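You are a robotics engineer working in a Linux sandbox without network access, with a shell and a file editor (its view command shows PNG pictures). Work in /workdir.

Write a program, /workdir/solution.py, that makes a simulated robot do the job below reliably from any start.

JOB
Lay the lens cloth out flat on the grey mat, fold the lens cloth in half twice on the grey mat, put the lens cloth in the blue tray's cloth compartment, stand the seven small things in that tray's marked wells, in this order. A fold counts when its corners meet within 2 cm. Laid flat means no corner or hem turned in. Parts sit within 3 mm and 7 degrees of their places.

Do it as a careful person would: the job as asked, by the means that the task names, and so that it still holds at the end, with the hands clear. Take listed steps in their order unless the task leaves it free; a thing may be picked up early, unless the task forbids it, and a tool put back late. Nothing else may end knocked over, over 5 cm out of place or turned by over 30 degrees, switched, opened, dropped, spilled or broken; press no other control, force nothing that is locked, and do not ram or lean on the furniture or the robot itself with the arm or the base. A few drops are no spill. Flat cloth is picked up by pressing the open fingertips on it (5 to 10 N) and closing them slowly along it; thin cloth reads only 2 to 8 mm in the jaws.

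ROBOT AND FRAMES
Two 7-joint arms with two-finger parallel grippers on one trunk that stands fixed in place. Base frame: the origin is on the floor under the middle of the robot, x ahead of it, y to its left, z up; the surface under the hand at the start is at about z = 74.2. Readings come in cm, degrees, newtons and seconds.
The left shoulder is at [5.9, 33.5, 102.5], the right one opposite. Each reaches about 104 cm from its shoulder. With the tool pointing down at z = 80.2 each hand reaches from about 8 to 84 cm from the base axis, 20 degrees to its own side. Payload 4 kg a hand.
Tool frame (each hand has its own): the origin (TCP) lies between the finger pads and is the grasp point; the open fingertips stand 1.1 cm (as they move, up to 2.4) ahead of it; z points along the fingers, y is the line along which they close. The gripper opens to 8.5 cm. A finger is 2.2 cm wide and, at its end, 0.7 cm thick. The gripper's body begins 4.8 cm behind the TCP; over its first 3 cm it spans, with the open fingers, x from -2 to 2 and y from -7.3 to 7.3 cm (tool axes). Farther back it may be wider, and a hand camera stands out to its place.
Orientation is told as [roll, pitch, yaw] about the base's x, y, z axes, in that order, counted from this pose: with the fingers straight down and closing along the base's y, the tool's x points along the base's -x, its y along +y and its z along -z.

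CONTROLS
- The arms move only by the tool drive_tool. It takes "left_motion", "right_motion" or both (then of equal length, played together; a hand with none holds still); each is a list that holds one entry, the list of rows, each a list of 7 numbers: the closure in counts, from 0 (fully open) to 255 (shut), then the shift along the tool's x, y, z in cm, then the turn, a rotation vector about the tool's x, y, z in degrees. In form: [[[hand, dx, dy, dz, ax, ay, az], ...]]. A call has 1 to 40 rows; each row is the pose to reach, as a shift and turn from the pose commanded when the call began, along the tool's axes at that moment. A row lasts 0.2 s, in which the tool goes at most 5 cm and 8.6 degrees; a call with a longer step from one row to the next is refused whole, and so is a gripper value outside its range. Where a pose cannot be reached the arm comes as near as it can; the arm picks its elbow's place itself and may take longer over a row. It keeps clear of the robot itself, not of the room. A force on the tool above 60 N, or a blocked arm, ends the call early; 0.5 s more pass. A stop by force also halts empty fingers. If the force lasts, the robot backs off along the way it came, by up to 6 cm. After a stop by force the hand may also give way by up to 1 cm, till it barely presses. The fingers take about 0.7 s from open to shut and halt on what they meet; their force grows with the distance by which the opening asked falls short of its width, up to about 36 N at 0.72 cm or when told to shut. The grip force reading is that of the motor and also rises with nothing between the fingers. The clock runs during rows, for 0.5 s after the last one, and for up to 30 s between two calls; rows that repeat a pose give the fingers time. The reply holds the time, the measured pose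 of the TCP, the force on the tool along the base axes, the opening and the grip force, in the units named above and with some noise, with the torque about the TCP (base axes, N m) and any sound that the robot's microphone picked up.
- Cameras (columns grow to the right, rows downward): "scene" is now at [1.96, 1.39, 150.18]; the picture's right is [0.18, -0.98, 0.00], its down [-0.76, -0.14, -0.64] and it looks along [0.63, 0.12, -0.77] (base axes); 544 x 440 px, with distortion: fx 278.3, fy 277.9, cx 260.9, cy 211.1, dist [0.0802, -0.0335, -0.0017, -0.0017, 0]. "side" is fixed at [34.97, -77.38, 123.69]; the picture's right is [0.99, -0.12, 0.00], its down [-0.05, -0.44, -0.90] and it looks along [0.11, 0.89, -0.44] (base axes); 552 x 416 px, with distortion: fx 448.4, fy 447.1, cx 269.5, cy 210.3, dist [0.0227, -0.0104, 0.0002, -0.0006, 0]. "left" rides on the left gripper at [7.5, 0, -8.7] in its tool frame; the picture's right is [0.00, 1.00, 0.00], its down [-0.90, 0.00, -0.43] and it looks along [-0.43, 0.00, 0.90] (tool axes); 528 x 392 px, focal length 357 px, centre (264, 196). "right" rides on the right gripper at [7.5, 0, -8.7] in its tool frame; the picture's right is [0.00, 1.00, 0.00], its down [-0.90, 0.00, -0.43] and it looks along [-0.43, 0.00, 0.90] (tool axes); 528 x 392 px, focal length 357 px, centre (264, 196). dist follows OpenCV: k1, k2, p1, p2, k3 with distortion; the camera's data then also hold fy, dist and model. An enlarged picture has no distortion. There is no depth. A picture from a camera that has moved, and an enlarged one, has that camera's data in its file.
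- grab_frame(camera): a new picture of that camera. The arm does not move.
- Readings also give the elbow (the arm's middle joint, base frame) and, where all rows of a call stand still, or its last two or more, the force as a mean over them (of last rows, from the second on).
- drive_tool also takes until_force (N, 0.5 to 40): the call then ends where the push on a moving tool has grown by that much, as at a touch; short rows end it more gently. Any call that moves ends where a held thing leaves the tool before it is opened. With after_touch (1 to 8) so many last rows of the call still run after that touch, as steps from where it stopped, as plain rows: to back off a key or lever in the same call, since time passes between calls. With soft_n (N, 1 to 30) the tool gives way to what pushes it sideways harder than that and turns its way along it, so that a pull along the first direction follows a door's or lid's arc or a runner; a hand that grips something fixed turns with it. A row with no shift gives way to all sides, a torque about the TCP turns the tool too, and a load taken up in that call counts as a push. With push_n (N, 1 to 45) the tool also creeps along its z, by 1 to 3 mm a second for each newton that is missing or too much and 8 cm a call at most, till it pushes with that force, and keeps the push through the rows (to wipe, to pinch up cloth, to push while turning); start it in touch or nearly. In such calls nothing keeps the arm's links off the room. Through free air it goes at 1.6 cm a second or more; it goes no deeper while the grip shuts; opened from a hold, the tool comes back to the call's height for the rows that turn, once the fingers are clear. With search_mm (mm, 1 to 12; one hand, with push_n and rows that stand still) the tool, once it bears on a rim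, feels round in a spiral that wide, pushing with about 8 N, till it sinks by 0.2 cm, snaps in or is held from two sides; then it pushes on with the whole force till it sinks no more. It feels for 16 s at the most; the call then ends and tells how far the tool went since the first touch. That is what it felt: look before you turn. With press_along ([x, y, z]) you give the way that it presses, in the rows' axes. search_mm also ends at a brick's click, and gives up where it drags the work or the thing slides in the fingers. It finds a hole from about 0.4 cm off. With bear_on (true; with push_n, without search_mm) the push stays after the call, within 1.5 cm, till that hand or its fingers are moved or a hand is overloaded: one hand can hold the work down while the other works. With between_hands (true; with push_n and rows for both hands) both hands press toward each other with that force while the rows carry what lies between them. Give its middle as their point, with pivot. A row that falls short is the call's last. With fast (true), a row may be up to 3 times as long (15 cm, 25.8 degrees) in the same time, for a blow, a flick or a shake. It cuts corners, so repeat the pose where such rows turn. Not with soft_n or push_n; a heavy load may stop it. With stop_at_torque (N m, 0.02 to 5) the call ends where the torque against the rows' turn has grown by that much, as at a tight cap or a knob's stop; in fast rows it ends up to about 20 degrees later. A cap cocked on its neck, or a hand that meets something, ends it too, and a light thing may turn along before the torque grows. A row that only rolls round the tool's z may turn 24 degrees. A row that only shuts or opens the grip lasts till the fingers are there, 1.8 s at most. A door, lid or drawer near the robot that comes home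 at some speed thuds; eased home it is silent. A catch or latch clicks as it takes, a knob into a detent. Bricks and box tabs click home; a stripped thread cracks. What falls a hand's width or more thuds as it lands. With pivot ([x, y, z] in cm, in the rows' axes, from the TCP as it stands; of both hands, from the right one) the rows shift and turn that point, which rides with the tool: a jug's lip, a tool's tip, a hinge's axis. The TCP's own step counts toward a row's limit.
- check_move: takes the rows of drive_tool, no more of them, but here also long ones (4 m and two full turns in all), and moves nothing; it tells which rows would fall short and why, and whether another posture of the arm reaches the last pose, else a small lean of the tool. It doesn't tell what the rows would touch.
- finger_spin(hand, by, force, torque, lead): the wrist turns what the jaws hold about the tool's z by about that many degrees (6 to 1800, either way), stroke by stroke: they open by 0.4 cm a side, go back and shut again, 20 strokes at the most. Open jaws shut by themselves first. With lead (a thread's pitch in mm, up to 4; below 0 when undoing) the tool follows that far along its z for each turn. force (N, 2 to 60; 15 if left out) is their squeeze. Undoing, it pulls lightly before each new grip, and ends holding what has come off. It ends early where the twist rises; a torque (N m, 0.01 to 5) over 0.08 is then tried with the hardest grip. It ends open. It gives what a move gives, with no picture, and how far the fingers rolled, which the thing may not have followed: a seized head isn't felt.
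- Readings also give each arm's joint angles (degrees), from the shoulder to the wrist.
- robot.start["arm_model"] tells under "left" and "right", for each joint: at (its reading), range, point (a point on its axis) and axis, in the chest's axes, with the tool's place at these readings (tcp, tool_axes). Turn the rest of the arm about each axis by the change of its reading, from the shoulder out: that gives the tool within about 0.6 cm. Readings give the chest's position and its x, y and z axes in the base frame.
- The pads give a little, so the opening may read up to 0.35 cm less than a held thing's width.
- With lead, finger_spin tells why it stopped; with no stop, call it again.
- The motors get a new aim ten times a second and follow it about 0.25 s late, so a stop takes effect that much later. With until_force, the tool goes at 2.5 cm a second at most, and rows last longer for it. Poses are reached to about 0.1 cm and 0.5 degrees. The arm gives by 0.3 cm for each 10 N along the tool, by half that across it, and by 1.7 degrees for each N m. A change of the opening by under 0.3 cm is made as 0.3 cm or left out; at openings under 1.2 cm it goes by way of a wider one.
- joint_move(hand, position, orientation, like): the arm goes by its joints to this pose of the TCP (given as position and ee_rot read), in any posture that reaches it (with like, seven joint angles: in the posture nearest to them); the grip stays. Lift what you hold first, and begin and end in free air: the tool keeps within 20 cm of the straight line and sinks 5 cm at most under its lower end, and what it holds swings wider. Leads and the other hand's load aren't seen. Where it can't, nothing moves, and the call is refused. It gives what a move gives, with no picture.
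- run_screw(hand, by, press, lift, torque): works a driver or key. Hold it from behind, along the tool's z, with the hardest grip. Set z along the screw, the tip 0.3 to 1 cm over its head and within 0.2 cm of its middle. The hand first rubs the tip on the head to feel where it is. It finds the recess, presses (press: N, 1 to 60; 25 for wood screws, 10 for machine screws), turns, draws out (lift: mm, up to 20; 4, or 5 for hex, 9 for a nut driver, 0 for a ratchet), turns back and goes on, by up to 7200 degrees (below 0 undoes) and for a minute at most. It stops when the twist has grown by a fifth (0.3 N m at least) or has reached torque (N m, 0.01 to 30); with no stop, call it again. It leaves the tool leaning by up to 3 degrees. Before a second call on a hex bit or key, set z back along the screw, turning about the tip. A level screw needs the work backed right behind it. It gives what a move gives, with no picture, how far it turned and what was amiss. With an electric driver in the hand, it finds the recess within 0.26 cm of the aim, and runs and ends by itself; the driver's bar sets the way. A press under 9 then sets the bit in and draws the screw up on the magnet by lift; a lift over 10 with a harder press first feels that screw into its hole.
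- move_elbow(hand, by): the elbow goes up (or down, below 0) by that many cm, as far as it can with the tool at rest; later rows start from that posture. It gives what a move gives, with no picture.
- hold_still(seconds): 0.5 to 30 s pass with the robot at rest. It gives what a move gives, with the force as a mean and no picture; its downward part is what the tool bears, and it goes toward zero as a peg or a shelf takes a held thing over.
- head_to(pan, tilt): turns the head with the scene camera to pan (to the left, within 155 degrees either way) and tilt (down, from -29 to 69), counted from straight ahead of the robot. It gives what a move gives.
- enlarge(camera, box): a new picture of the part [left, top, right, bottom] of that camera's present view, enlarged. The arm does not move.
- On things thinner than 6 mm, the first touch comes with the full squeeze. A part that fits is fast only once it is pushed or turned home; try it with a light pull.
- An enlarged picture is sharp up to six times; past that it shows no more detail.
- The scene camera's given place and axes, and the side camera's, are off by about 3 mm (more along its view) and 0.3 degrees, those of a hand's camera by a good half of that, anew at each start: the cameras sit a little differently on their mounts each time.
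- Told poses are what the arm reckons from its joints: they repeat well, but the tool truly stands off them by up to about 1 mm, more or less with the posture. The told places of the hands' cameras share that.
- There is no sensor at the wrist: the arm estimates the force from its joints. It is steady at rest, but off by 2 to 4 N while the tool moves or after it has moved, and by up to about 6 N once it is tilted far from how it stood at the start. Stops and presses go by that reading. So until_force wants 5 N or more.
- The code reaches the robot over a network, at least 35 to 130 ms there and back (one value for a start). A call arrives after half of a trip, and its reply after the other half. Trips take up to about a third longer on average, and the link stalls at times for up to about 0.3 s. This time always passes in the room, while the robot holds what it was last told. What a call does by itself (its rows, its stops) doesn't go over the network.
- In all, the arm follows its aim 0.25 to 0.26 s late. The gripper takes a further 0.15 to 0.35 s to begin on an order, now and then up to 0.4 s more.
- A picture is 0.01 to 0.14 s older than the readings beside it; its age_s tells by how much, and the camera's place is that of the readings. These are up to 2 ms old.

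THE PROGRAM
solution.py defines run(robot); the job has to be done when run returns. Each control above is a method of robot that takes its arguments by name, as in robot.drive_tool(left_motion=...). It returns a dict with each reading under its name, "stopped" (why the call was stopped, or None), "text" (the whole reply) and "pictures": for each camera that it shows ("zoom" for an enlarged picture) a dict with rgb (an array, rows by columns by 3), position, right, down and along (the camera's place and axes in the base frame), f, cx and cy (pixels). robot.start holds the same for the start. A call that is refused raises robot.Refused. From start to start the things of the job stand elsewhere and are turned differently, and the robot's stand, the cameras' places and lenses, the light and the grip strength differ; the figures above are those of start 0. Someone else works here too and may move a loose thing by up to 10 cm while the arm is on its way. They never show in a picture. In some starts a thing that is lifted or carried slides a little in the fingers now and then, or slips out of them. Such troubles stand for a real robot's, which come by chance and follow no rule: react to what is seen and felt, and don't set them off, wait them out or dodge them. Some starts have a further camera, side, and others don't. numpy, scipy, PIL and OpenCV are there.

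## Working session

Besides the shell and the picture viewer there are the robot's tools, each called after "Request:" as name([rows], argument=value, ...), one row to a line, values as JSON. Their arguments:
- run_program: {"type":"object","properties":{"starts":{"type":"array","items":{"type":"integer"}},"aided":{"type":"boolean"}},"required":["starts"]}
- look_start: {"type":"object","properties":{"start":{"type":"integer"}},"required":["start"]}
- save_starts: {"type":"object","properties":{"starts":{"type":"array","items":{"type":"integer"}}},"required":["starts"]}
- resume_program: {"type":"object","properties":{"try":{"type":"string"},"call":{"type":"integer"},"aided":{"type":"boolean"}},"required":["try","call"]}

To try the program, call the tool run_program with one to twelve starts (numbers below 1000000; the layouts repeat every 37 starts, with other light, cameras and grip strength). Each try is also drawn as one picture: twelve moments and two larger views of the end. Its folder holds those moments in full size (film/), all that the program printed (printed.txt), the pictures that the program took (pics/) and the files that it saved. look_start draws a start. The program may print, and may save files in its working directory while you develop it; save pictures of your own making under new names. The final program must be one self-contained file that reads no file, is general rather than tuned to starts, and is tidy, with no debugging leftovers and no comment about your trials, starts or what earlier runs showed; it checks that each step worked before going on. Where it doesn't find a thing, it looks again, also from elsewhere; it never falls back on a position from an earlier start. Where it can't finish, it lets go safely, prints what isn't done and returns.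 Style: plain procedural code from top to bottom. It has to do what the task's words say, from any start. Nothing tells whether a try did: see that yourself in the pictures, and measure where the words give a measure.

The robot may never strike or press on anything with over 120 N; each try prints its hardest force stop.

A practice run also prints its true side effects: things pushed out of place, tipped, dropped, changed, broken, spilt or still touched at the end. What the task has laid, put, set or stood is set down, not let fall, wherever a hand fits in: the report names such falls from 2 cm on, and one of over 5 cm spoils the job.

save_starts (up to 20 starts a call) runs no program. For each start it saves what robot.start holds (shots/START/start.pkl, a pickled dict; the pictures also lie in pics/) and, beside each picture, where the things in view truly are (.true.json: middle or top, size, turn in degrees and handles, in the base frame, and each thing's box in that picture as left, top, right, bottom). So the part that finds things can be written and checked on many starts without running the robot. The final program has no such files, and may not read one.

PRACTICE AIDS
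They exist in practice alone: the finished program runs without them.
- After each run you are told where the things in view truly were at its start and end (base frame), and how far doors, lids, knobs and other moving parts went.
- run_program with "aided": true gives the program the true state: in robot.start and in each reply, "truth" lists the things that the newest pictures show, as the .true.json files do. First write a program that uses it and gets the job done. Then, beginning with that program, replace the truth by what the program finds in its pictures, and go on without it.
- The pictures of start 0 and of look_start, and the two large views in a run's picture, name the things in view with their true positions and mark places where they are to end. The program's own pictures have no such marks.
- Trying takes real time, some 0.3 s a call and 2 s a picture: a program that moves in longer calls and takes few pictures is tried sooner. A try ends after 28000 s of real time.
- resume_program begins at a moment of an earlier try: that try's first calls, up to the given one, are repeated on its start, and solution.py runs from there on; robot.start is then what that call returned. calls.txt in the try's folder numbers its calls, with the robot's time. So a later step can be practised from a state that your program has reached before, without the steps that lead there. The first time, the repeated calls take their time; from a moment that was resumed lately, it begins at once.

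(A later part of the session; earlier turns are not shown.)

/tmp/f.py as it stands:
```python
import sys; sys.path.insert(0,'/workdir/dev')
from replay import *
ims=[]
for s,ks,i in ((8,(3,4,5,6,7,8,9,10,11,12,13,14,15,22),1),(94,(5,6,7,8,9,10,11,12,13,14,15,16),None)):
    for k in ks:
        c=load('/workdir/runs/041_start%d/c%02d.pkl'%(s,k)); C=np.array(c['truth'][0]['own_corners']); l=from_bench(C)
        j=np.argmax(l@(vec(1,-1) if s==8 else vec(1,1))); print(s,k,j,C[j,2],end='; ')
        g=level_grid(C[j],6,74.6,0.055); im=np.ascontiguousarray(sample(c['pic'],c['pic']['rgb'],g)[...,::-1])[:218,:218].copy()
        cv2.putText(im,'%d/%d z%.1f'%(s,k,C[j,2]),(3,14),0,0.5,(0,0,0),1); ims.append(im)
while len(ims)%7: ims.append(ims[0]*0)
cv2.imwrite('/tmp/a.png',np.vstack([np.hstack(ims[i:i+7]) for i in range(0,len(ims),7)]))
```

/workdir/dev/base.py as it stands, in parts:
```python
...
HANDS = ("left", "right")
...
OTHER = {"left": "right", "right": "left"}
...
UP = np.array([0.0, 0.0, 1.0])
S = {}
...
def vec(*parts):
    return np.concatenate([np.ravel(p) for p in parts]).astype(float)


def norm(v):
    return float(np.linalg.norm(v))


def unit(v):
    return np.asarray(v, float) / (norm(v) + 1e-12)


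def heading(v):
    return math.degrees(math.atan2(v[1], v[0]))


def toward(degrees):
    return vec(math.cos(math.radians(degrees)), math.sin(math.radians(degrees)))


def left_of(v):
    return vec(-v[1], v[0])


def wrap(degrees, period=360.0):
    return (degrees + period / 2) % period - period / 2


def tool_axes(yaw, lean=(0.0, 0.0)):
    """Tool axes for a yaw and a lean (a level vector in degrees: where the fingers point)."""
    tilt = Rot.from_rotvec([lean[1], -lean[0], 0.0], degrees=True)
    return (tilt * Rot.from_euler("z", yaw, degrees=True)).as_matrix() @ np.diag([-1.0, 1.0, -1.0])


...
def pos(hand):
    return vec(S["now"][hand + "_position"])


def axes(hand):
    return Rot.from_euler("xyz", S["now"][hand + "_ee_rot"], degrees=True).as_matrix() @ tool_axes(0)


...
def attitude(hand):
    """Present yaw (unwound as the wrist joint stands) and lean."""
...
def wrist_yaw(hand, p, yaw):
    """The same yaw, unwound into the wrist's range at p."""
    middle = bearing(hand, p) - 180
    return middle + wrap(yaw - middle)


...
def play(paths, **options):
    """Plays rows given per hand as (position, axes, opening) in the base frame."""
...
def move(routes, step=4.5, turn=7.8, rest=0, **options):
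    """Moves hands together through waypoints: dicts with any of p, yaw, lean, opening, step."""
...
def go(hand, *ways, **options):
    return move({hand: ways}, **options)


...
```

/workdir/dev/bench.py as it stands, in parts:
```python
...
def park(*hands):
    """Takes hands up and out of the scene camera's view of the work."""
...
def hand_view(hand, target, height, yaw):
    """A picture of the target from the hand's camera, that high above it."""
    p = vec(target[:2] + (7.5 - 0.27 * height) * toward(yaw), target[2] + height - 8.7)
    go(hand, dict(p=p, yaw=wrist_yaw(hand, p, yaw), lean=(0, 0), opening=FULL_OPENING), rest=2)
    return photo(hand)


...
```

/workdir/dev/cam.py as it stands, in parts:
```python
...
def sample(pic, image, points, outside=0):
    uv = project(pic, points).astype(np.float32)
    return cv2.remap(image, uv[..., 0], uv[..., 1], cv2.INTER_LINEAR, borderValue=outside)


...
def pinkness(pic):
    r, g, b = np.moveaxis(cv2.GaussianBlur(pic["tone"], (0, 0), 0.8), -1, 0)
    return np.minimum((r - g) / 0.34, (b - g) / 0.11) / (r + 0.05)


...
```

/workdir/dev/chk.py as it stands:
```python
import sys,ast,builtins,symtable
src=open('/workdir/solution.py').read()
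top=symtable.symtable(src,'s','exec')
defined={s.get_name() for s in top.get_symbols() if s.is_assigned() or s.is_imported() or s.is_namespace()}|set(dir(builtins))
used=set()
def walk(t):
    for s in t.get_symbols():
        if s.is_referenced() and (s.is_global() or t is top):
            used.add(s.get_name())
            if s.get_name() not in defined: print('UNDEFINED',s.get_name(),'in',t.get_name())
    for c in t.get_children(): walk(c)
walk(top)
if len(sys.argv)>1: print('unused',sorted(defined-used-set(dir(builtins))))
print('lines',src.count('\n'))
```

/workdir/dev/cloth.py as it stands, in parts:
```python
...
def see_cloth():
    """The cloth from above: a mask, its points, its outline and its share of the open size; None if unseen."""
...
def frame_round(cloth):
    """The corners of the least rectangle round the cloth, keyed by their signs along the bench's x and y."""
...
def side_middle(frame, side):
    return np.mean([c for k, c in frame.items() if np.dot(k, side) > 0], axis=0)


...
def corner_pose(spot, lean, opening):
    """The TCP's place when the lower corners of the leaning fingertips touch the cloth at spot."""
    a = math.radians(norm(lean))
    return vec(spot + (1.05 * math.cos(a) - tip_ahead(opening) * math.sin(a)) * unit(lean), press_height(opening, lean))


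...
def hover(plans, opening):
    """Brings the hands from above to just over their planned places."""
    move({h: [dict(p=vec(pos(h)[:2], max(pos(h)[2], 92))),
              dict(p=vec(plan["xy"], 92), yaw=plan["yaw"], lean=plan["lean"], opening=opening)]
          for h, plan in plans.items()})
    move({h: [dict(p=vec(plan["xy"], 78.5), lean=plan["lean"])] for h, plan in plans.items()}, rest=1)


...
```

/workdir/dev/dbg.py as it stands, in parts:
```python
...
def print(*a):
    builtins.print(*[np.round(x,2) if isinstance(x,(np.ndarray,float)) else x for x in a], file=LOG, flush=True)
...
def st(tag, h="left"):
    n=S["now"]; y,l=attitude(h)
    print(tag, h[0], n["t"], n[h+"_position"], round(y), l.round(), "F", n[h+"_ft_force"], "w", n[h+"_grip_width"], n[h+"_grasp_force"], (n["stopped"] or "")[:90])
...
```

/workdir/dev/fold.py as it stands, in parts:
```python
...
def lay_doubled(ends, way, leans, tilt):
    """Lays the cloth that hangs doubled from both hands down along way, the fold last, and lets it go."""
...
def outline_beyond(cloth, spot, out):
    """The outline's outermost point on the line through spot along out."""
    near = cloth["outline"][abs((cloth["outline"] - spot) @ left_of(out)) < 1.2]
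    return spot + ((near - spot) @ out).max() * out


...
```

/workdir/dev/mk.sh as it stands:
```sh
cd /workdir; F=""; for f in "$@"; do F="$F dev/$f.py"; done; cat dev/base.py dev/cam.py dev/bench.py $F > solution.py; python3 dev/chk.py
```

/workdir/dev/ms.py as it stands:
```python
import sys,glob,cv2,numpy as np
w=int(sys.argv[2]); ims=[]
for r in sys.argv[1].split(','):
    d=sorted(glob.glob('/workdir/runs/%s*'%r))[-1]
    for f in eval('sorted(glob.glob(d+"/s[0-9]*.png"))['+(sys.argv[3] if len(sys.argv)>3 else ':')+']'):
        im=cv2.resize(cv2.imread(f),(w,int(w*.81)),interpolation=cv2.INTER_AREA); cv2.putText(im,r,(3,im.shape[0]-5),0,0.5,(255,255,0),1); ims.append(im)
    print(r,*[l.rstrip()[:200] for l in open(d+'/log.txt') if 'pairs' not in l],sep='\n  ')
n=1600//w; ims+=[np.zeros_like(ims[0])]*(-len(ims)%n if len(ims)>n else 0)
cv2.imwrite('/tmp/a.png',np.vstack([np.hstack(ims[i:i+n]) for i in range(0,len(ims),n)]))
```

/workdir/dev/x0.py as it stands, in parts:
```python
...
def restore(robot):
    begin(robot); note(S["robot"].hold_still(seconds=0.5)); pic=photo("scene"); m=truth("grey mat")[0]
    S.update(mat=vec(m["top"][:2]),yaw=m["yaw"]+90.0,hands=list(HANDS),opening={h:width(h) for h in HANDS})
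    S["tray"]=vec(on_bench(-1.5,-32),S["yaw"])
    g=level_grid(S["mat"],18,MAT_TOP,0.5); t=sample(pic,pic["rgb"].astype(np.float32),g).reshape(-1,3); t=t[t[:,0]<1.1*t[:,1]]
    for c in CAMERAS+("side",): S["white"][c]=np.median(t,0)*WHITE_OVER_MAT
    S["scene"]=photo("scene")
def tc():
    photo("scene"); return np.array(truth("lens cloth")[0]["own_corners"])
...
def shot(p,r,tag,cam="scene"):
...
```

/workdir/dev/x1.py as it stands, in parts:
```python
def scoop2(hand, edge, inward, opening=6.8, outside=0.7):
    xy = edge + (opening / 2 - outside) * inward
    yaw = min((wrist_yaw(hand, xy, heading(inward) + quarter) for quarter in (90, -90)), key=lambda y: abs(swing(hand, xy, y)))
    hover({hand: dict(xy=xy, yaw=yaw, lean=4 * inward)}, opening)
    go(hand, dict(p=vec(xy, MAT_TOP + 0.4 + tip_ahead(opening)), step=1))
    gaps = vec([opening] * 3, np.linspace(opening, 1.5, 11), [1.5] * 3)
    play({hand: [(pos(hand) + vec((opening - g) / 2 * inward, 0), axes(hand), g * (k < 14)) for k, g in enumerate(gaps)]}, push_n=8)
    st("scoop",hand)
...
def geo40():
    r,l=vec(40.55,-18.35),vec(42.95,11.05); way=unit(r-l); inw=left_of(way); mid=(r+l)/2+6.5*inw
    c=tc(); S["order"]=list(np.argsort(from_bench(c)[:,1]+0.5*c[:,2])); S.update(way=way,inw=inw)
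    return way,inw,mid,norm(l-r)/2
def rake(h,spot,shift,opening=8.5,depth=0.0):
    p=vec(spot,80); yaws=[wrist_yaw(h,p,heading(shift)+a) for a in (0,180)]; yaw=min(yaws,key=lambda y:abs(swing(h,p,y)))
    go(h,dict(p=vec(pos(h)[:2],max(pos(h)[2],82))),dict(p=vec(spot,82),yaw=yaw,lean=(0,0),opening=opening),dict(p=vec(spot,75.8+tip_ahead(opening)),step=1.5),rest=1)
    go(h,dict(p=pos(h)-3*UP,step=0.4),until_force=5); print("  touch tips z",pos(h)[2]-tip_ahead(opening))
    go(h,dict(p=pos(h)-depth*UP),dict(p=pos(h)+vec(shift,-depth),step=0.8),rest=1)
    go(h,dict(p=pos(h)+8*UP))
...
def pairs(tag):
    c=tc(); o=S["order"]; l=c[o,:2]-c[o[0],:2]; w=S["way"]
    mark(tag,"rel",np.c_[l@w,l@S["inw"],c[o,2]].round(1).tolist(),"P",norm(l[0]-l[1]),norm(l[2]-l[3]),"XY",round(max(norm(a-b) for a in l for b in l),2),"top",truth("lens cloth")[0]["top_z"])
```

```bash
cd /workdir; for d in runs/041_start*; do echo == $d; grep -E "FLAT|hung f1|FOLD1|SQUARED|hem|stroke" $d/log.txt | cut -c1-190; done
```

```text
== runs/041_start13
#110 t=256 rt=716 FLAT 2 {'op1': 5.5, 'tilt': 35, 'lean': 32, 'op2': 6.4, 'bite': 0.4}
#119 t=277 rt=773   hung f1 [[0.3, 14.3, 79.1], [-0.6, -14.3, 77.5], [0.7, -15.2, 77.4], [-0.2, 13.3, 76.5]] pairs 28.62 28.51 XY 29.5
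#129 t=294 rt=837 FOLD1 True [[-13.8, -7.5, 74.3], [-15.4, -7.1, 74.6], [14.9, -5.8, 74.7], [13.4, -8.4, 74.3]] pairs 1.65 3.05 XY 30.43
#140 t=309 rt=865   stroke [1.8 0.3] [[-13.8, -7.5, 74.3], [-15.3, -6.4, 74.6], [14.9, -5.8, 74.7], [13.4, -8.4, 74.3]] pairs 1.78 3.05 XY 30.21
#148 t=323 rt=898   stroke [1.8 3.6] [[-13.8, -7.5, 74.3], [-12.6, -7.1, 74.7], [15.0, -5.8, 74.6], [16.4, -4.4, 74.5]] pairs 1.26 1.98 XY 30.46
#156 t=340 rt=932   stroke [-1.3  0.3] [[-13.8, -7.5, 74.3], [-13.8, -6.8, 74.7], [14.9, -5.7, 74.8], [15.2, -4.5, 74.6]] pairs 0.7 1.24 XY 29.25
#164 t=360 rt=965   stroke [-0.3 -0.6] [[-13.8, -7.5, 74.3], [-13.8, -6.8, 74.7], [14.9, -5.8, 74.8], [14.8, -4.7, 74.6]] pairs 0.7 1.1 XY 28.85
#170 t=366 rt=978 SQUARED [[-13.8, -7.5, 74.3], [-13.8, -6.8, 74.7], [14.9, -5.8, 74.8], [14.8, -4.7, 74.6]] pairs 0.7 1.1 XY 28.85
   hem [ 52.   -32.06] [ 52.   -32.05] [-0.05 -0.05 -0.05 -0.05] [ 52.12 -17.27]
== runs/041_start131
#131 t=287 rt=709 FLAT 4 {'op1': 5.5, 'tilt': 0, 'lean': 32, 'op2': 6.4, 'bite': 0.4}
#140 t=307 rt=768   hung f1 [[-0.4, -13.5, 77.6], [-0.5, -14.9, 77.6], [2.0, 14.4, 77.8], [-1.3, 14.8, 81.8]] pairs 1.4 3.32 XY 29.71
#150 t=326 rt=834 FOLD1 False [[-13.1, -5.4, 74.3], [-14.1, -7.6, 74.3], [16.1, -2.0, 75.2], [15.7, -7.1, 74.3]] pairs 2.42 5.12 XY 30.75
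#161 t=342 rt=868   stroke [1.1 3.2] [[-13.1, -5.4, 74.3], [-14.5, -3.7, 74.3], [15.9, -2.0, 75.5], [14.8, -7.5, 74.4]] pairs 2.2 5.61 XY 30.46
#169 t=360 rt=910   stroke [1.2 6.8] [[-13.0, -5.4, 74.3], [-10.6, -6.1, 74.3], [16.2, -1.8, 75.0], [18.1, 0.3, 74.3]] pairs 2.47 2.83 XY 31.65
#177 t=377 rt=946   stroke [-2.6  1.4] [[-13.0, -5.4, 74.3], [-13.6, -4.4, 74.3], [16.0, -1.8, 75.3], [15.3, -1.6, 74.9]] pairs 1.17 0.73 XY 29.73
#184 t=384 rt=962 SQUARED [[-13.0, -5.4, 74.3], [-13.6, -4.4, 74.3], [16.0, -1.8, 75.3], [15.3, -1.6, 74.9]] pairs 1.17 0.73 XY 29.73
   hem [57.96 -9.73] [57.9 -9. ] [-0.15 -0.15 -0.    0.05] [56.81  5.01]
== runs/041_start20
#176 t=416 rt=1179 FLAT 7 {'op1': 6.6, 'tilt': 35, 'lean': 32, 'op2': 6.4, 'bite': 0.4}
#185 t=435 rt=1249   hung f1 [[-0.6, -17.4, 78.9], [-0.3, -17.2, 79.0], [0.4, 12.2, 78.6], [0.4, 11.0, 78.8]] pairs 0.36 1.2 XY 29.62
#195 t=453 rt=1322 FOLD1 True [[-14.4, -5.9, 74.3], [-14.3, -5.7, 74.4], [14.0, -6.1, 75.0], [14.9, -6.1, 75.2]] pairs 0.22 0.9 XY 29.3
#206 t=471 rt=1352   stroke [-0.1  0.5] [[-14.4, -5.9, 74.3], [-14.5, -5.3, 74.4], [14.0, -6.1, 75.0], [14.9, -6.1, 75.2]] pairs 0.61 0.9 XY 29.41
#214 t=486 rt=1384   stroke [-1.   0.8] [[-14.4, -5.9, 74.3], [-14.5, -5.3, 74.5], [13.9, -6.0, 75.1], [14.9, -5.4, 74.7]] pairs 0.61 1.17 XY 29.4
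#223 t=500 rt=1416   stroke [-1.1  0.1] [[-14.4, -5.9, 74.3], [-14.5, -5.3, 74.5], [13.9, -6.0, 75.1], [14.9, -5.2, 74.7]] pairs 0.61 1.28 XY 29.4
#232 t=509 rt=1438   stroke [-1.1 -0.1] [[-14.4, -5.9, 74.3], [-14.5, -5.3, 74.5], [13.9, -6.0, 75.2], [13.7, -5.7, 75.0]] pairs 0.61 0.36 XY 28.41
#236 t=516 rt=1452 SQUARED [[-14.4, -5.9, 74.3], [-14.5, -5.3, 74.5], [13.9, -6.0, 75.2], [13.7, -5.7, 75.0]] pairs 0.61 0.36 XY 28.41
   hem [ 56.35 -11.36] [ 56.35 -11.35] [-0.25 -0.25 -0.2  -0.2 ] [57.34  2.46]
== runs/041_start28
#119 t=257 rt=717 FLAT 3 {'op1': 6.6, 'tilt': 35, 'lean': 20, 'op2': 6.4, 'bite': 0.4}
#128 t=277 rt=776   hung f1 [[-0.5, -16.0, 79.1], [0.3, -16.7, 79.1], [2.5, 12.1, 76.3], [1.6, 13.4, 78.9]] pairs 1.06 1.58 XY 30.13
#138 t=296 rt=847 FOLD1 True [[14.7, 6.2, 74.3], [15.2, 5.9, 74.4], [-14.9, 5.7, 74.4], [-14.1, 8.2, 74.7]] pairs 0.58 2.62 XY 30.1
#150 t=314 rt=890   stroke [-0.9 -3.5] [[14.7, 6.2, 74.3], [13.2, 6.5, 74.3], [-14.9, 5.5, 74.4], [-15.8, 4.4, 74.7]] pairs 1.53 1.42 XY 30.55
#158 t=331 rt=922   stroke [ 1.6 -1.1] [[14.7, 6.2, 74.3], [15.1, 5.3, 74.6], [-14.9, 5.6, 74.4], [-14.1, 5.3, 74.8]] pairs 0.98 0.85 XY 30.0
#165 t=335 rt=934 SQUARED [[14.7, 6.2, 74.3], [15.1, 5.3, 74.6], [-14.9, 5.6, 74.4], [-14.1, 5.3, 74.8]] pairs 0.98 0.85 XY 30.0
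   hem [46.3  10.26] [46.3  10.35] [-0.15 -0.15 -0.   -0.  ] [46.91 -4.14]
== runs/041_start3
== runs/041_start40
#101 t=230 rt=671 FLAT 1 {'op1': 6.6, 'tilt': 0, 'lean': 32, 'op2': 6.4, 'bite': 0.4}
#110 t=249 rt=724   hung f1 [[0.9, -15.9, 78.2], [1.4, -14.5, 78.9], [2.1, 14.4, 80.5], [1.5, 13.6, 77.7]] pairs 1.49 1.0 XY 30.33
#120 t=269 rt=791 FOLD1 False [[-14.7, -6.5, 74.3], [-13.3, -6.4, 74.4], [15.2, -6.6, 74.6], [15.3, -4.4, 76.5]] pairs 1.4 2.2 XY 30.07
#131 t=287 rt=822   stroke [-1.5  0.7] [[-14.7, -6.5, 74.3], [-14.9, -5.7, 74.3], [15.1, -6.6, 74.6], [13.8, -5.1, 76.4]] pairs 0.82 1.98 XY 30.01
#139 t=303 rt=854   stroke [ 1.4 -0.9] [[-14.7, -6.5, 74.3], [-13.6, -6.7, 74.4], [15.1, -6.6, 74.6], [15.4, -5.8, 76.0]] pairs 1.12 0.85 XY 30.11
#147 t=320 rt=885   stroke [-1.2  1. ] [[-14.7, -6.5, 74.3], [-14.9, -6.0, 74.3], [15.1, -6.6, 74.6], [13.9, -6.3, 75.9]] pairs 0.54 1.24 XY 30.01
#155 t=336 rt=917   stroke [1.3 0.4] [[-14.7, -6.5, 74.3], [-13.6, -6.2, 74.4], [15.1, -6.6, 74.6], [15.4, -5.8, 75.9]] pairs 1.14 0.85 XY 30.11
#163 t=353 rt=949   stroke [-1.2  0.4] [[-14.7, -6.5, 74.3], [-14.7, -6.0, 74.4], [15.1, -6.6, 74.6], [14.0, -6.1, 75.9]] pairs 0.5 1.21 XY 29.81
#171 t=371 rt=983   stroke [1.2 0.2] [[-14.7, -6.5, 74.3], [-13.6, -6.1, 74.4], [15.1, -6.6, 74.6], [15.3, -5.9, 76.0]] pairs 1.17 0.73 XY 30.01
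#175 t=376 rt=992 SQUARED [[-14.7, -6.5, 74.3], [-13.6, -6.1, 74.4], [15.1, -6.6, 74.6], [15.3, -5.9, 76.0]] pairs 1.17 0.73 XY 30.01
   hem [ 51.7  -12.31] [ 51.7  -12.05] [-0.15 -0.15 -0.1  -0.15] [52.63  2.29]
== runs/041_start45
#107 t=245 rt=615 FLAT 0 {'op1': 5.5, 'tilt': 0, 'lean': 20, 'op2': 6.4, 'bite': 0.4}
#116 t=265 rt=674   hung f1 [[-0.9, -13.5, 77.6], [0.3, -14.2, 78.9], [-1.7, 15.1, 78.0], [-4.8, 14.8, 77.8]] pairs 1.39 3.11 XY 29.43
#126 t=284 rt=741 FOLD1 True [[14.8, 7.0, 74.4], [15.0, 5.7, 74.4], [-13.5, 6.3, 74.3], [-14.3, 7.3, 75.1]] pairs 1.32 1.28 XY 29.34
#137 t=305 rt=778   stroke [-0.2  0.7] [[14.8, 7.0, 74.4], [14.7, 6.3, 74.5], [-13.5, 6.3, 74.3], [-14.3, 7.3, 75.1]] pairs 0.71 1.28 XY 29.1
#145 t=322 rt=816   stroke [ 0.9 -1.9] [[14.8, 7.0, 74.4], [14.3, 6.4, 74.5], [-13.5, 6.2, 74.3], [-15.0, 5.2, 75.2]] pairs 0.78 1.8 XY 29.85
#154 t=333 rt=844   stroke [1.6 0.3] [[14.8, 7.0, 74.4], [14.3, 6.4, 74.5], [-13.5, 6.2, 74.3], [-13.9, 5.8, 75.2]] pairs 0.78 0.57 XY 28.73
#160 t=338 rt=858 SQUARED [[14.8, 7.0, 74.4], [14.3, 6.4, 74.5], [-13.5, 6.2, 74.3], [-13.9, 5.8, 75.2]] pairs 0.78 0.57 XY 28.73
   hem [52.15 17.12] [52.15 16.1 ] [0.05 0.05 0.1  0.1 ] [51.65  2.72]
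== runs/041_start50
#110 t=244 rt=732 FLAT 5 {'op1': 6.6, 'tilt': 0, 'lean': 20, 'op2': 6.4, 'bite': 0.4}
#119 t=266 rt=792   hung f1 [[2.4, -15.1, 79.1], [1.7, -15.0, 78.8], [1.9, 14.5, 79.5], [1.9, 14.2, 78.8]] pairs 0.71 0.3 XY 29.6
#129 t=285 rt=864 FOLD1 True [[-14.5, -5.6, 74.4], [-14.5, -5.3, 75.6], [15.1, -6.0, 74.8], [14.6, -6.3, 74.8]] pairs 0.3 0.58 XY 29.61
#141 t=303 rt=897   stroke [0.5 1.1] [[-14.5, -5.6, 74.4], [-13.9, -5.5, 75.6], [15.1, -5.9, 75.0], [15.5, -5.3, 74.6]] pairs 0.61 0.81 XY 30.0
#149 t=320 rt=929   stroke [-0.7  0.7] [[-14.5, -5.6, 74.5], [-14.7, -5.0, 75.4], [15.1, -5.9, 75.0], [14.8, -5.3, 74.8]] pairs 0.63 0.67 XY 29.81
#156 t=328 rt=946 SQUARED [[-14.5, -5.6, 74.5], [-14.7, -5.0, 75.4], [15.1, -5.9, 75.0], [14.8, -5.3, 74.8]] pairs 0.63 0.67 XY 29.81
   hem [ 51.7 -31.4] [ 51.7  -31.25] [-0.05 -0.05 -0.15 -0.15] [ 51.9 -18. ]
== runs/041_start57
#134 t=294 rt=800 FLAT 6 {'op1': 5.5, 'tilt': 35, 'lean': 20, 'op2': 6.4, 'bite': 0.4}
#143 t=315 rt=860   hung f1 [[-1.9, -16.7, 79.1], [-1.8, -15.3, 79.1], [-1.3, 14.4, 78.4], [-0.8, 12.3, 75.9]] pairs 1.4 2.16 XY 31.1
#153 t=334 rt=920 FOLD1 True [[-16.8, -6.1, 74.6], [-15.2, -5.9, 74.5], [12.3, -9.0, 75.1], [14.5, -6.3, 74.4]] pairs 1.61 3.48 XY 31.3
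#164 t=354 rt=953   stroke [-1.8  0.5] [[-16.8, -6.0, 74.5], [-16.6, -5.3, 74.7], [12.3, -8.9, 75.1], [13.0, -6.6, 74.4]] pairs 0.73 2.4 XY 29.8
#172 t=376 rt=991   stroke [-0.8 -1.8] [[-16.8, -6.1, 74.6], [-16.8, -5.3, 74.7], [12.3, -9.0, 75.1], [12.0, -8.4, 74.6]] pairs 0.8 0.67 XY 29.31
#178 t=383 rt=1006 SQUARED [[-16.8, -6.1, 74.6], [-16.8, -5.3, 74.7], [12.3, -9.0, 75.1], [12.0, -8.4, 74.6]] pairs 0.8 0.67 XY 29.31
   hem [ 54.33 -13.12] [ 54.35 -12.85] [-0.1 -0.1 -0.1 -0.1] [56.26  1.51]
== runs/041_start8
== runs/041_start9
#217 t=495 rt=1297 FLAT 8 {'op1': 5.5, 'tilt': 0, 'lean': 20, 'op2': 6.4, 'bite': 0.4}
#226 t=516 rt=1350   hung f1 [[1.6, -15.4, 80.4], [1.8, -14.9, 76.2], [0.7, 13.2, 76.1], [-0.2, 13.0, 79.2]] pairs 0.54 0.92 XY 28.61
#236 t=535 rt=1412 FOLD1 True [[-14.6, -2.6, 76.1], [-14.2, -8.5, 74.7], [14.1, -6.0, 74.3], [14.7, -8.5, 75.2]] pairs 5.91 2.57 XY 29.89
#247 t=555 rt=1455   stroke [-0.4  7.3] [[-15.0, -4.2, 75.4], [-15.1, -1.4, 75.7], [14.1, -5.9, 75.0], [10.5, -8.3, 75.6]] pairs 2.8 4.33 XY 29.54
#255 t=571 rt=1496   stroke [4.  3.4] [[-14.9, -4.2, 75.5], [-12.2, -3.3, 75.4], [14.1, -5.9, 74.9], [16.8, -3.4, 75.0]] pairs 2.85 3.68 XY 31.71
#263 t=589 rt=1530   stroke [-3.  -0.2] [[-15.1, -4.4, 75.0], [-15.1, -3.2, 75.5], [14.1, -5.9, 75.0], [13.6, -5.0, 75.9]] pairs 1.2 1.03 XY 29.32
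== runs/041_start94
```

```bash
cd /workdir; ls runs/041_start28; python3 - <<'E'
import cv2,glob,numpy as np
ims=[cv2.imread('runs/041_start%d/l%02d.png'%(s,k)) for s in (28,45,50) for k in (1,2,3)]
cv2.imwrite('/tmp/a.png',np.vstack([np.hstack(ims[i:i+3]) for i in (0,3,6)]))
E
```

```text
L01.pkl
L02.pkl
L03.pkl
L04.pkl
c01.pkl
c02.pkl
c03.pkl
c04.pkl
c05.pkl
c06.pkl
c07.pkl
c08.pkl
c09.pkl
c10.pkl
c11.pkl
c12.pkl
calls.txt
film
film.png
h01.png
h02.png
h03.png
l01.png
l02.png
l03.png
l04.png
log.txt
pics
printed.txt
solution.py
v01.png
v02.png
v03.png
v04.png
v05.png
v06.png
v07.png
v08.png
v09.png
v10.png
v11.png
v12.png
```

View /tmp/a.png

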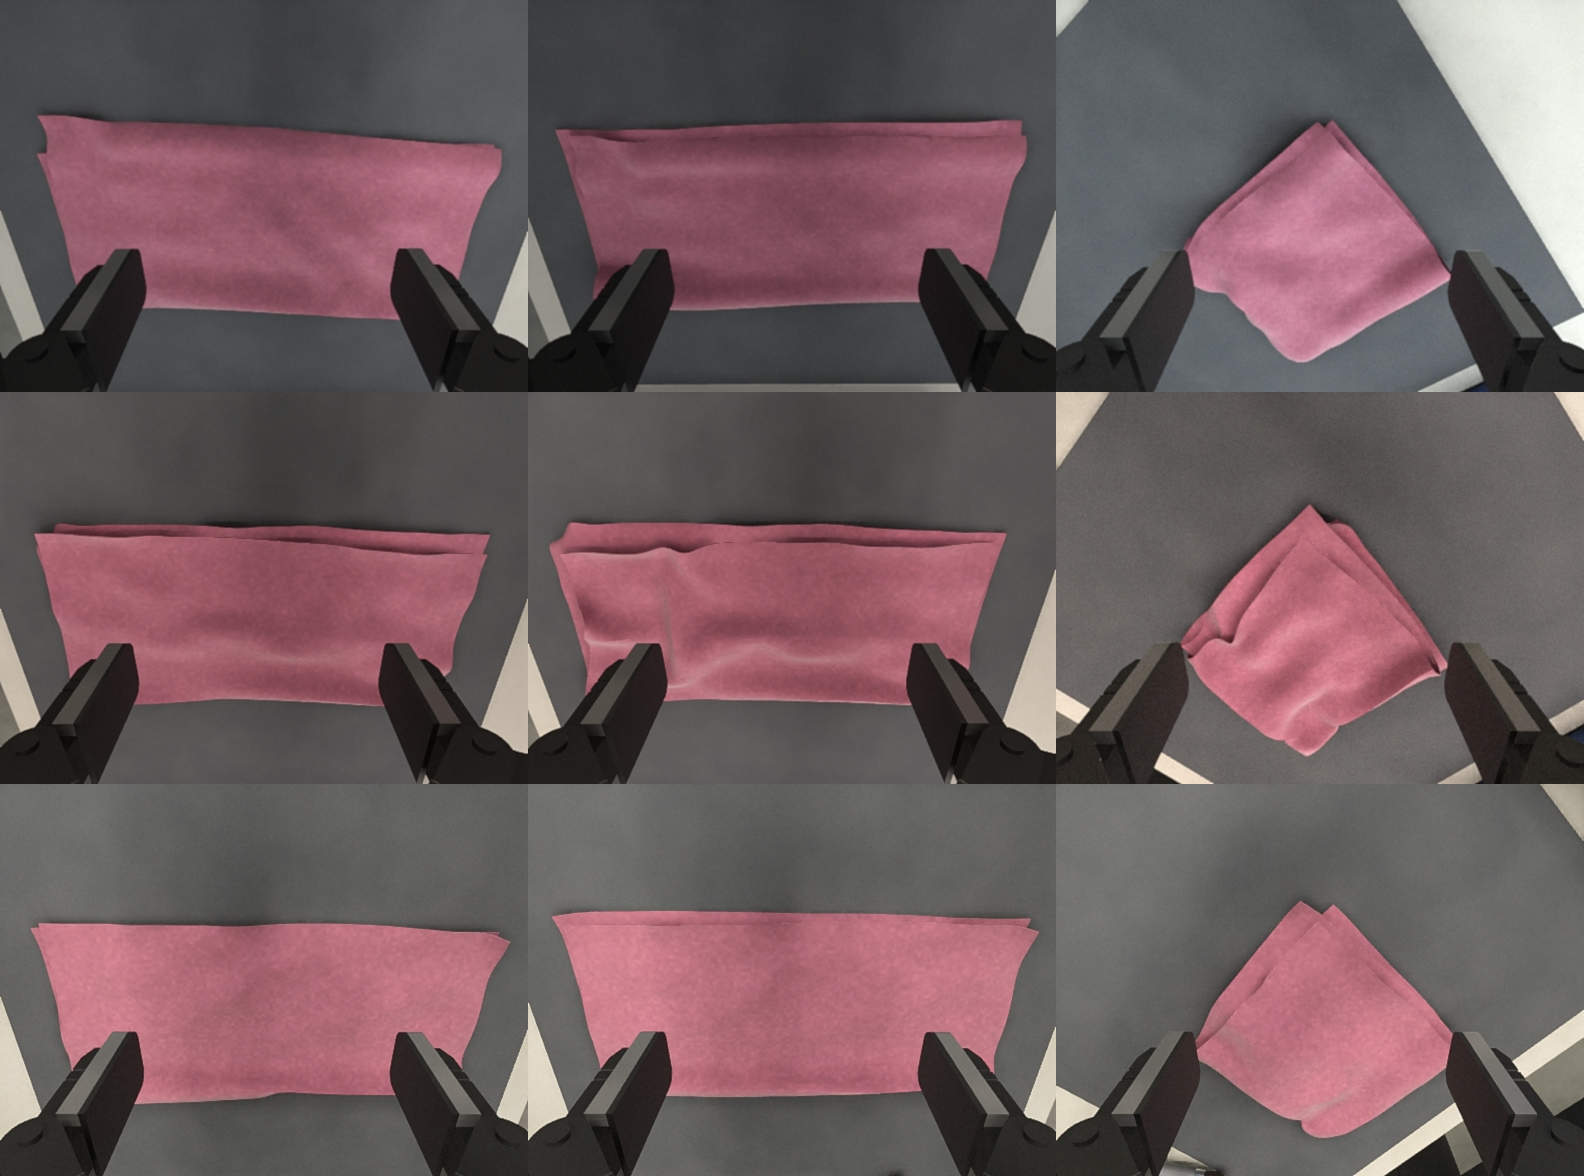

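```bash
cd /workdir; cat > dev/x2.py <<'E'
def hem_first(hem, crease, first, lean1=15, lean2=30, bite=0.3, opening=6.6, inset=0.6, up=0.0, push2=8):
    out, second = unit(hem - crease), OTHER[first]
    leans = {first: -lean1 * out, second: lean2 * out}
    places = {first: corner_pose(hem - bite * out, leans[first], opening),
              second: corner_pose(crease + inset * out, leans[second], opening) + 0.2 * UP}
    hover({h: dict(xy=places[h][:2], yaw=wrist_yaw(h, places[h], heading(leans[h])), lean=leans[h]) for h in HANDS}, opening)
    go(first, dict(p=places[first] + 0.15 * UP, step=1), rest=1)
    play({first: [(pos(first), axes(first), g) for g in (opening,) * 4 + (0,)]}, push_n=8); st("hem",first); pairs("hem shut")
    go(first, dict(p=pos(first) + (0.3+up) * UP, step=1))
    go(second, dict(p=places[second] + 0.15 * UP, step=1), rest=1)
    play({second: [(pos(second), axes(second), g) for g in (opening,) * 4 + (0,)]}, push_n=push2); st("crease",second); pairs("crease shut")
    shot(vec((hem+crease)/2,75),17,"shut","side")
    tips={h:pos(h)+1.2*axes(h)[:,2] for h in HANDS}
    leans = {h: 14 * unit(leans[h]) for h in HANDS}
    spots = {h: (tips[h]-1.2*tool_axes(0,leans[h])[:,2])[:2] for h in HANDS}
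    move({h: [dict(p=vec(spots[h], 81), lean=leans[h], step=1.2)] for h in HANDS}, rest=1)
    move({h: [dict(p=vec(spots[h], 92), step=2)] for h in HANDS}, rest=2); st("up",first); st("up",second); pairs("hung")
    shot(vec((hem+crease)/2,84),13,"hung","side")
    return spots,leans
E
cat > dev/e42.py <<'E'
def run(robot):
    restore(robot); way,inw,mid,half=geo40(); cloth=see_cloth(); far=outline_beyond(cloth,mid,inw); near=outline_beyond(cloth,mid,-inw); print(norm(far-near))
    pairs("start"); M=vec(mid,75)
    rake("right",near+2.0*inw,0.8*inw,6.6); pairs("raked")
    pic=hand_view("right",vec(near,74.4),20,heading(inw)); cv2.imwrite("s00.png",pic["rgb"][...,::-1])
    depth=np.arange(-2.5,4,0.05); out=-inw
    lines=np.array([[vec(near-d*out+a*left_of(out),74.35) for d in depth] for a in (-3.8,-3.5,3.5,3.8)])
    e=depth[np.argmax(sample(pic,pinkness(pic),lines)>0.5,axis=1)]; print("   hem",e); hem=near-e.mean()*out
    spots,leans=hem_first(hem,far,"right")
    lay_doubled({h: spots[h] +7*way for h in HANDS}, way, leans, 25); park(); shot(M,12,"end"); pairs("end"); shot(M,12,"end","side")
E
sh dev/mk.sh see cloth fold dbg x0 x1 x2 e42
```

```text
lines 1351
```

Request:
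resume_program(try="044_start40", call=149, aided=true)

```text
start 40: the program ran to its end; ended at 363 s after 40 calls; force stops 0; side effects: none; picture: runs/061_start40/film.png
truly, at the start (base frame, cm): lens cloth middle [67.0, 28.2, 75.9], its own corners [[61.4, 36.9, 74.1], [68.5, 30.5, 74.1], [72.9, 15.4, 74.1], [63.7, 25.0, 76.2]], 20% lying open; grey mat top [51.5, -5.5, 74.2], turned -90.0 degrees; blue tray's cloth compartment top [44.8, -37.5, 74.4], turned -90.0 degrees; air blower middle [49.9, 32.1, 79.2], turned -85.0 degrees; lens fluid bottle middle [42.6, 27.9, 78.6], turned -23.0 degrees; swab tube middle [37.2, 18.6, 78.5], turned -102.0 degrees; pen torch middle [35.2, 23.0, 78.1], turned -118.0 degrees; lens brush middle [44.2, 23.0, 78.4], turned -74.0 degrees; cover glass box middle [48.1, 17.1, 76.5], turned -14.0 degrees; cover glass box middle [37.0, 38.6, 76.5], turned 97.0 degrees
truly, at the end (base frame, cm): lens cloth middle [48.3, -4.9, 74.6], its own corners [[41.1, 1.4, 74.3], [41.1, 1.9, 74.3], [41.3, 2.0, 74.4], [41.7, 2.1, 74.4]], 26% lying open; grey mat top [51.5, -5.5, 74.2], turned -90.0 degrees; blue tray's cloth compartment top [44.8, -37.5, 74.4], turned -90.0 degrees; air blower middle [49.9, 32.1, 79.2], turned -85.0 degrees; lens fluid bottle middle [42.6, 27.9, 78.6], turned -23.0 degrees; swab tube middle [37.2, 18.6, 78.5], turned -102.0 degrees; pen torch middle [35.2, 23.0, 78.1], turned -118.0 degrees; lens brush middle [44.2, 23.0, 78.4], turned -74.0 degrees; cover glass box middle [48.1, 17.1, 76.5], turned -14.0 degrees; cover glass box middle [37.0, 38.6, 76.5], turned 97.0 degrees; lens care tray middle [50.0, -37.5, 75.7], turned -90.0 degrees
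```

```bash
cd /workdir; python3 dev/ms.py 061 520
```

```text
061
  14.81
  #8 t=308 rt=14 start rel [[0.0, 0.0, 74.3], [-0.1, 0.1, 74.4], [-29.4, 0.1, 74.3], [-29.7, -0.0, 74.3]] P 0.14 0.32 XY 29.7 top 75.3
    touch tips z 74.36
  #13 t=317 rt=40 raked rel [[0.0, 0.0, 74.3], [-0.3, 0.3, 74.4], [-29.4, 0.1, 74.3], [-29.4, 0.0, 74.3]] P 0.42 0.1 XY 29.41 top 75.4
     hem [0.15 0.1  0.2  0.2 ]
  hem r 334.1 [42.42, -3.84, 76.85] -5 [15. -2.] F [-0.1, -3.2, 9.0] w 0.29 33.3
  #20 t=334 rt=75 hem shut rel [[0.0, 0.0, 74.3], [0.2, 0.2, 74.3], [-22.5, -0.3, 74.3], [-22.2, -0.3, 74.3]] P 0.28 0.3 XY 22.74 top 77.0
  crease l 339.1 [55.42, -4.53, 76.86] -185 [-22.  -4.] F [1.6, 4.8, 8.0] w 0.21 33.0
  #24 t=339 rt=114 crease shut rel [[0.0, 0.0, 74.3], [0.2, 0.2, 74.4], [-22.7, 0.1, 74.3], [-22.6, 0.4, 74.4]] P 0.28 0.32 XY 22.86 top 77.3
  up r 343.2 [42.39, -3.86, 92.03] -5 [14. -1.] F [-1.1, 0.5, -0.8] w 0.29 32.7
  up l 343.2 [55.25, -4.71, 92.02] -185 [-14.   1.] F [-0.9, 0.5, -0.1] w 0.21 33.3
  #29 t=343 rt=147 hung rel [[0.0, 0.0, 77.8], [0.1, 0.2, 77.9], [-0.1, -0.0, 78.0], [-0.9, 0.3, 78.2]] P 0.22 0.89 XY 1.02 top 92.2
  #38 t=363 rt=248 end rel [[0.0, 0.0, 74.3], [0.5, 0.0, 74.3], [-0.1, 0.2, 74.4], [-0.2, 0.6, 74.4]] P 0.5 0.41 XY 0.92 top 75.8
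```

View /tmp/a.png

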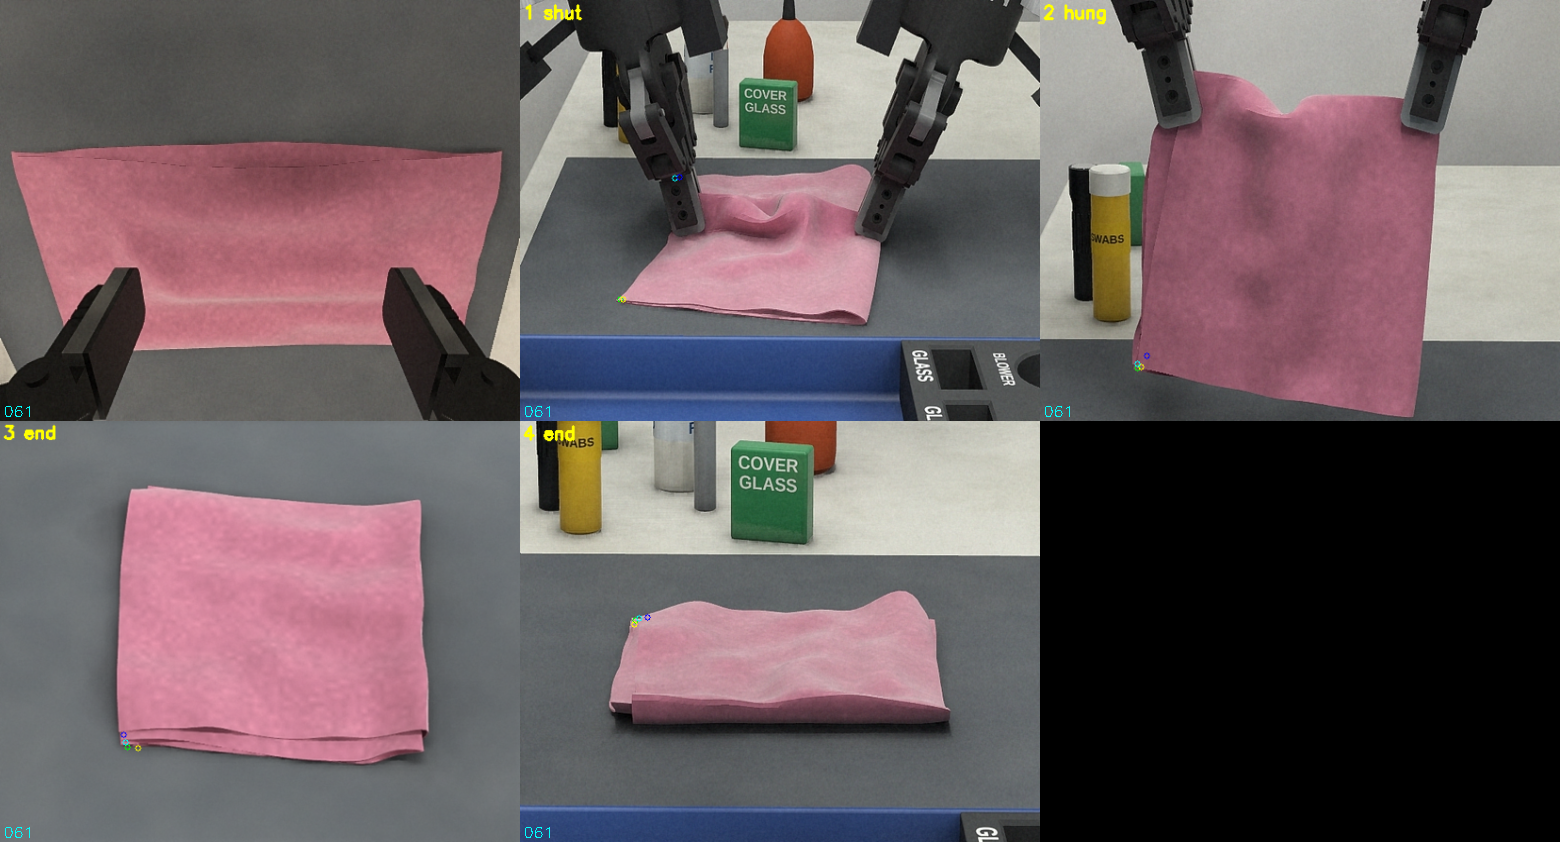

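```bash
cd /workdir; tail -3 runs/061_start40/calls.txt | cut -c1-150; cat >> dev/x2.py <<'E'
COMPARTMENT=(-5.2,0)
def in_tray(x,y): return S["tray"][:2]+x*toward(S["tray"][2])+y*toward(S["tray"][2]+90)
def quad():
    cloth=see_cloth(); frame=frame_round(cloth); side=vec(0,-1)
    out = unit(side_middle(frame, side) - side_middle(frame, -side)); c=tc(); S["order"]=[0,1,3,2]; S.update(way=out,inw=left_of(out)); 
    S["order"]=list(np.argsort(c[:,2]))
    return outline_beyond(cloth, side_middle(frame, side), out), out
def low_carry(h,out,path,look=False):
    way = toward(S["tray"][2] - 90); turn = wrap(heading(way) - heading(out)); goal, yaw = in_tray(*COMPARTMENT), attitude(h)[0]
    for s, z, lean in path:
        go(h, dict(p=vec(goal + s * way, z), yaw=yaw + turn, lean=-lean * way, step=1.5), turn=5); 
        if look: shot(vec(goal+(s-5)*way,78),14,"s=%d"%s,"side")
        pairs("s=%d"%s)
E
cat > dev/e43.py <<'E'
def run(robot):
    restore(robot); h="right"; edge,out=quad(); pairs("start"); M=vec(edge-7*out,75)
    scoop2(h,edge,-out); pairs("scooped"); shot(M,12,"scooped","side"); start=pos(h)[:2]
    go(h, dict(p=vec(start + 2*out, 81), lean=-25 * out, step=1.5), rest=1); pairs("up"); shot(M,12,"up","side")
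    low_carry(h,out,((-15,84.5,30),(-7,84.5,30),(0,81.3,30),(5,78.8,30))); G=vec(in_tray(*COMPARTMENT),75); shot(G,13,"down","side")
    go(h, dict(opening=2.5), rest=3); pairs("open")
    go(h, dict(p=pos(h) - 4 * axes(h)[:, 2], step=1.5), dict(p=pos(h) + 10 * UP)); park(h); pairs("end"); shot(G,13,"end","side"); shot(G,13,"end")
E
sh dev/mk.sh see cloth fold dbg x0 x1 x2 e43
```

```text
187 362.9 s grab_frame
188 363.0 s grab_frame
189 363.1 s enlarge
lines 1361
```

Request:
resume_program(try="061_start40", call=187, aided=true)

```text
start 40: the program ran to its end; ended at 392 s after 37 calls; force stops 0; side effects: none; picture: runs/062_start40/film.png
truly, at the start (base frame, cm): lens cloth middle [67.0, 28.2, 75.9], its own corners [[61.4, 36.9, 74.1], [68.5, 30.5, 74.1], [72.9, 15.4, 74.1], [63.7, 25.0, 76.2]], 20% lying open; grey mat top [51.5, -5.5, 74.2], turned -90.0 degrees; blue tray's cloth compartment top [44.8, -37.5, 74.4], turned -90.0 degrees; air blower middle [49.9, 32.1, 79.2], turned -85.0 degrees; lens fluid bottle middle [42.6, 27.9, 78.6], turned -23.0 degrees; swab tube middle [37.2, 18.6, 78.5], turned -102.0 degrees; pen torch middle [35.2, 23.0, 78.1], turned -118.0 degrees; lens brush middle [44.2, 23.0, 78.4], turned -74.0 degrees; cover glass box middle [48.1, 17.1, 76.5], turned -14.0 degrees; cover glass box middle [37.0, 38.6, 76.5], turned 97.0 degrees
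truly, at the end (base frame, cm): lens cloth middle [44.2, -38.7, 75.0], its own corners [[37.2, -31.1, 74.5], [36.9, -31.9, 74.5], [37.0, -32.4, 74.6], [37.9, -32.5, 74.8]], 25% lying open; grey mat top [51.5, -5.5, 74.2], turned -90.0 degrees; blue tray's cloth compartment top [44.8, -37.5, 74.4], turned -90.0 degrees; air blower middle [49.9, 32.1, 79.2], turned -85.0 degrees; lens fluid bottle middle [42.6, 27.9, 78.6], turned -23.0 degrees; swab tube middle [37.2, 18.6, 78.5], turned -102.0 degrees; pen torch middle [35.2, 23.0, 78.1], turned -118.0 degrees; lens brush middle [44.2, 23.0, 78.4], turned -74.0 degrees; cover glass box middle [48.1, 17.1, 76.5], turned -14.0 degrees; cover glass box middle [37.0, 38.6, 76.5], turned 97.0 degrees; lens care tray middle [50.0, -37.5, 75.7], turned -90.0 degrees
```

```bash
cd /workdir; python3 dev/ms.py 062 520
```

```text
062
  #8 t=365 rt=10 start rel [[0.0, 0.0, 74.3], [-0.5, 0.0, 74.3], [-0.6, 0.2, 74.4], [-0.7, 0.6, 74.4]] P 0.5 0.41 XY 0.92 top 75.8
  scoop r 374.9 [48.65, -6.69, 76.86] -180 [0. 4.] F [-3.9, -2.2, 7.4] w 0.65 21.4
  #13 t=375 rt=54 scooped rel [[0.0, 0.0, 74.3], [-0.8, -0.1, 74.3], [-0.8, 0.0, 74.4], [-0.9, 0.5, 74.4]] P 0.81 0.51 XY 1.03 top 77.5
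  #17 t=377 rt=79 up rel [[0.0, 0.0, 74.3], [0.1, -0.2, 74.3], [0.5, -0.2, 74.4], [0.6, 0.7, 74.5]] P 0.22 0.91 XY 1.03 top 81.2
  #21 t=380 rt=110 s=-15 rel [[0.0, 0.0, 74.3], [0.6, -0.3, 74.3], [1.1, -0.4, 74.4], [1.0, 0.6, 74.6]] P 0.67 1.0 XY 1.17 top 84.9
  #23 t=382 rt=127 s=-7 rel [[0.0, 0.0, 74.3], [0.6, -0.3, 74.3], [1.1, -0.3, 74.5], [1.1, 0.7, 74.8]] P 0.67 1.0 XY 1.3 top 85.0
  #25 t=383 rt=141 s=0 rel [[0.0, 0.0, 75.0], [0.7, -0.3, 74.8], [1.1, -0.2, 74.8], [1.2, 0.8, 75.0]] P 0.76 1.0 XY 1.44 top 81.7
  #27 t=385 rt=154 s=5 rel [[0.0, 0.0, 74.5], [0.8, -0.3, 74.5], [1.4, -0.3, 74.6], [1.5, 0.7, 74.8]] P 0.85 1.0 XY 1.66 top 79.3
  #31 t=387 rt=169 open rel [[0.0, 0.0, 74.5], [0.8, -0.3, 74.5], [1.3, -0.3, 74.6], [1.5, 0.7, 74.8]] P 0.85 1.02 XY 1.66 top 78.9
  #34 t=392 rt=181 end rel [[0.0, 0.0, 74.5], [0.8, -0.3, 74.5], [1.3, -0.2, 74.6], [1.4, 0.7, 74.8]] P 0.85 0.91 XY 1.57 top 77.8
```

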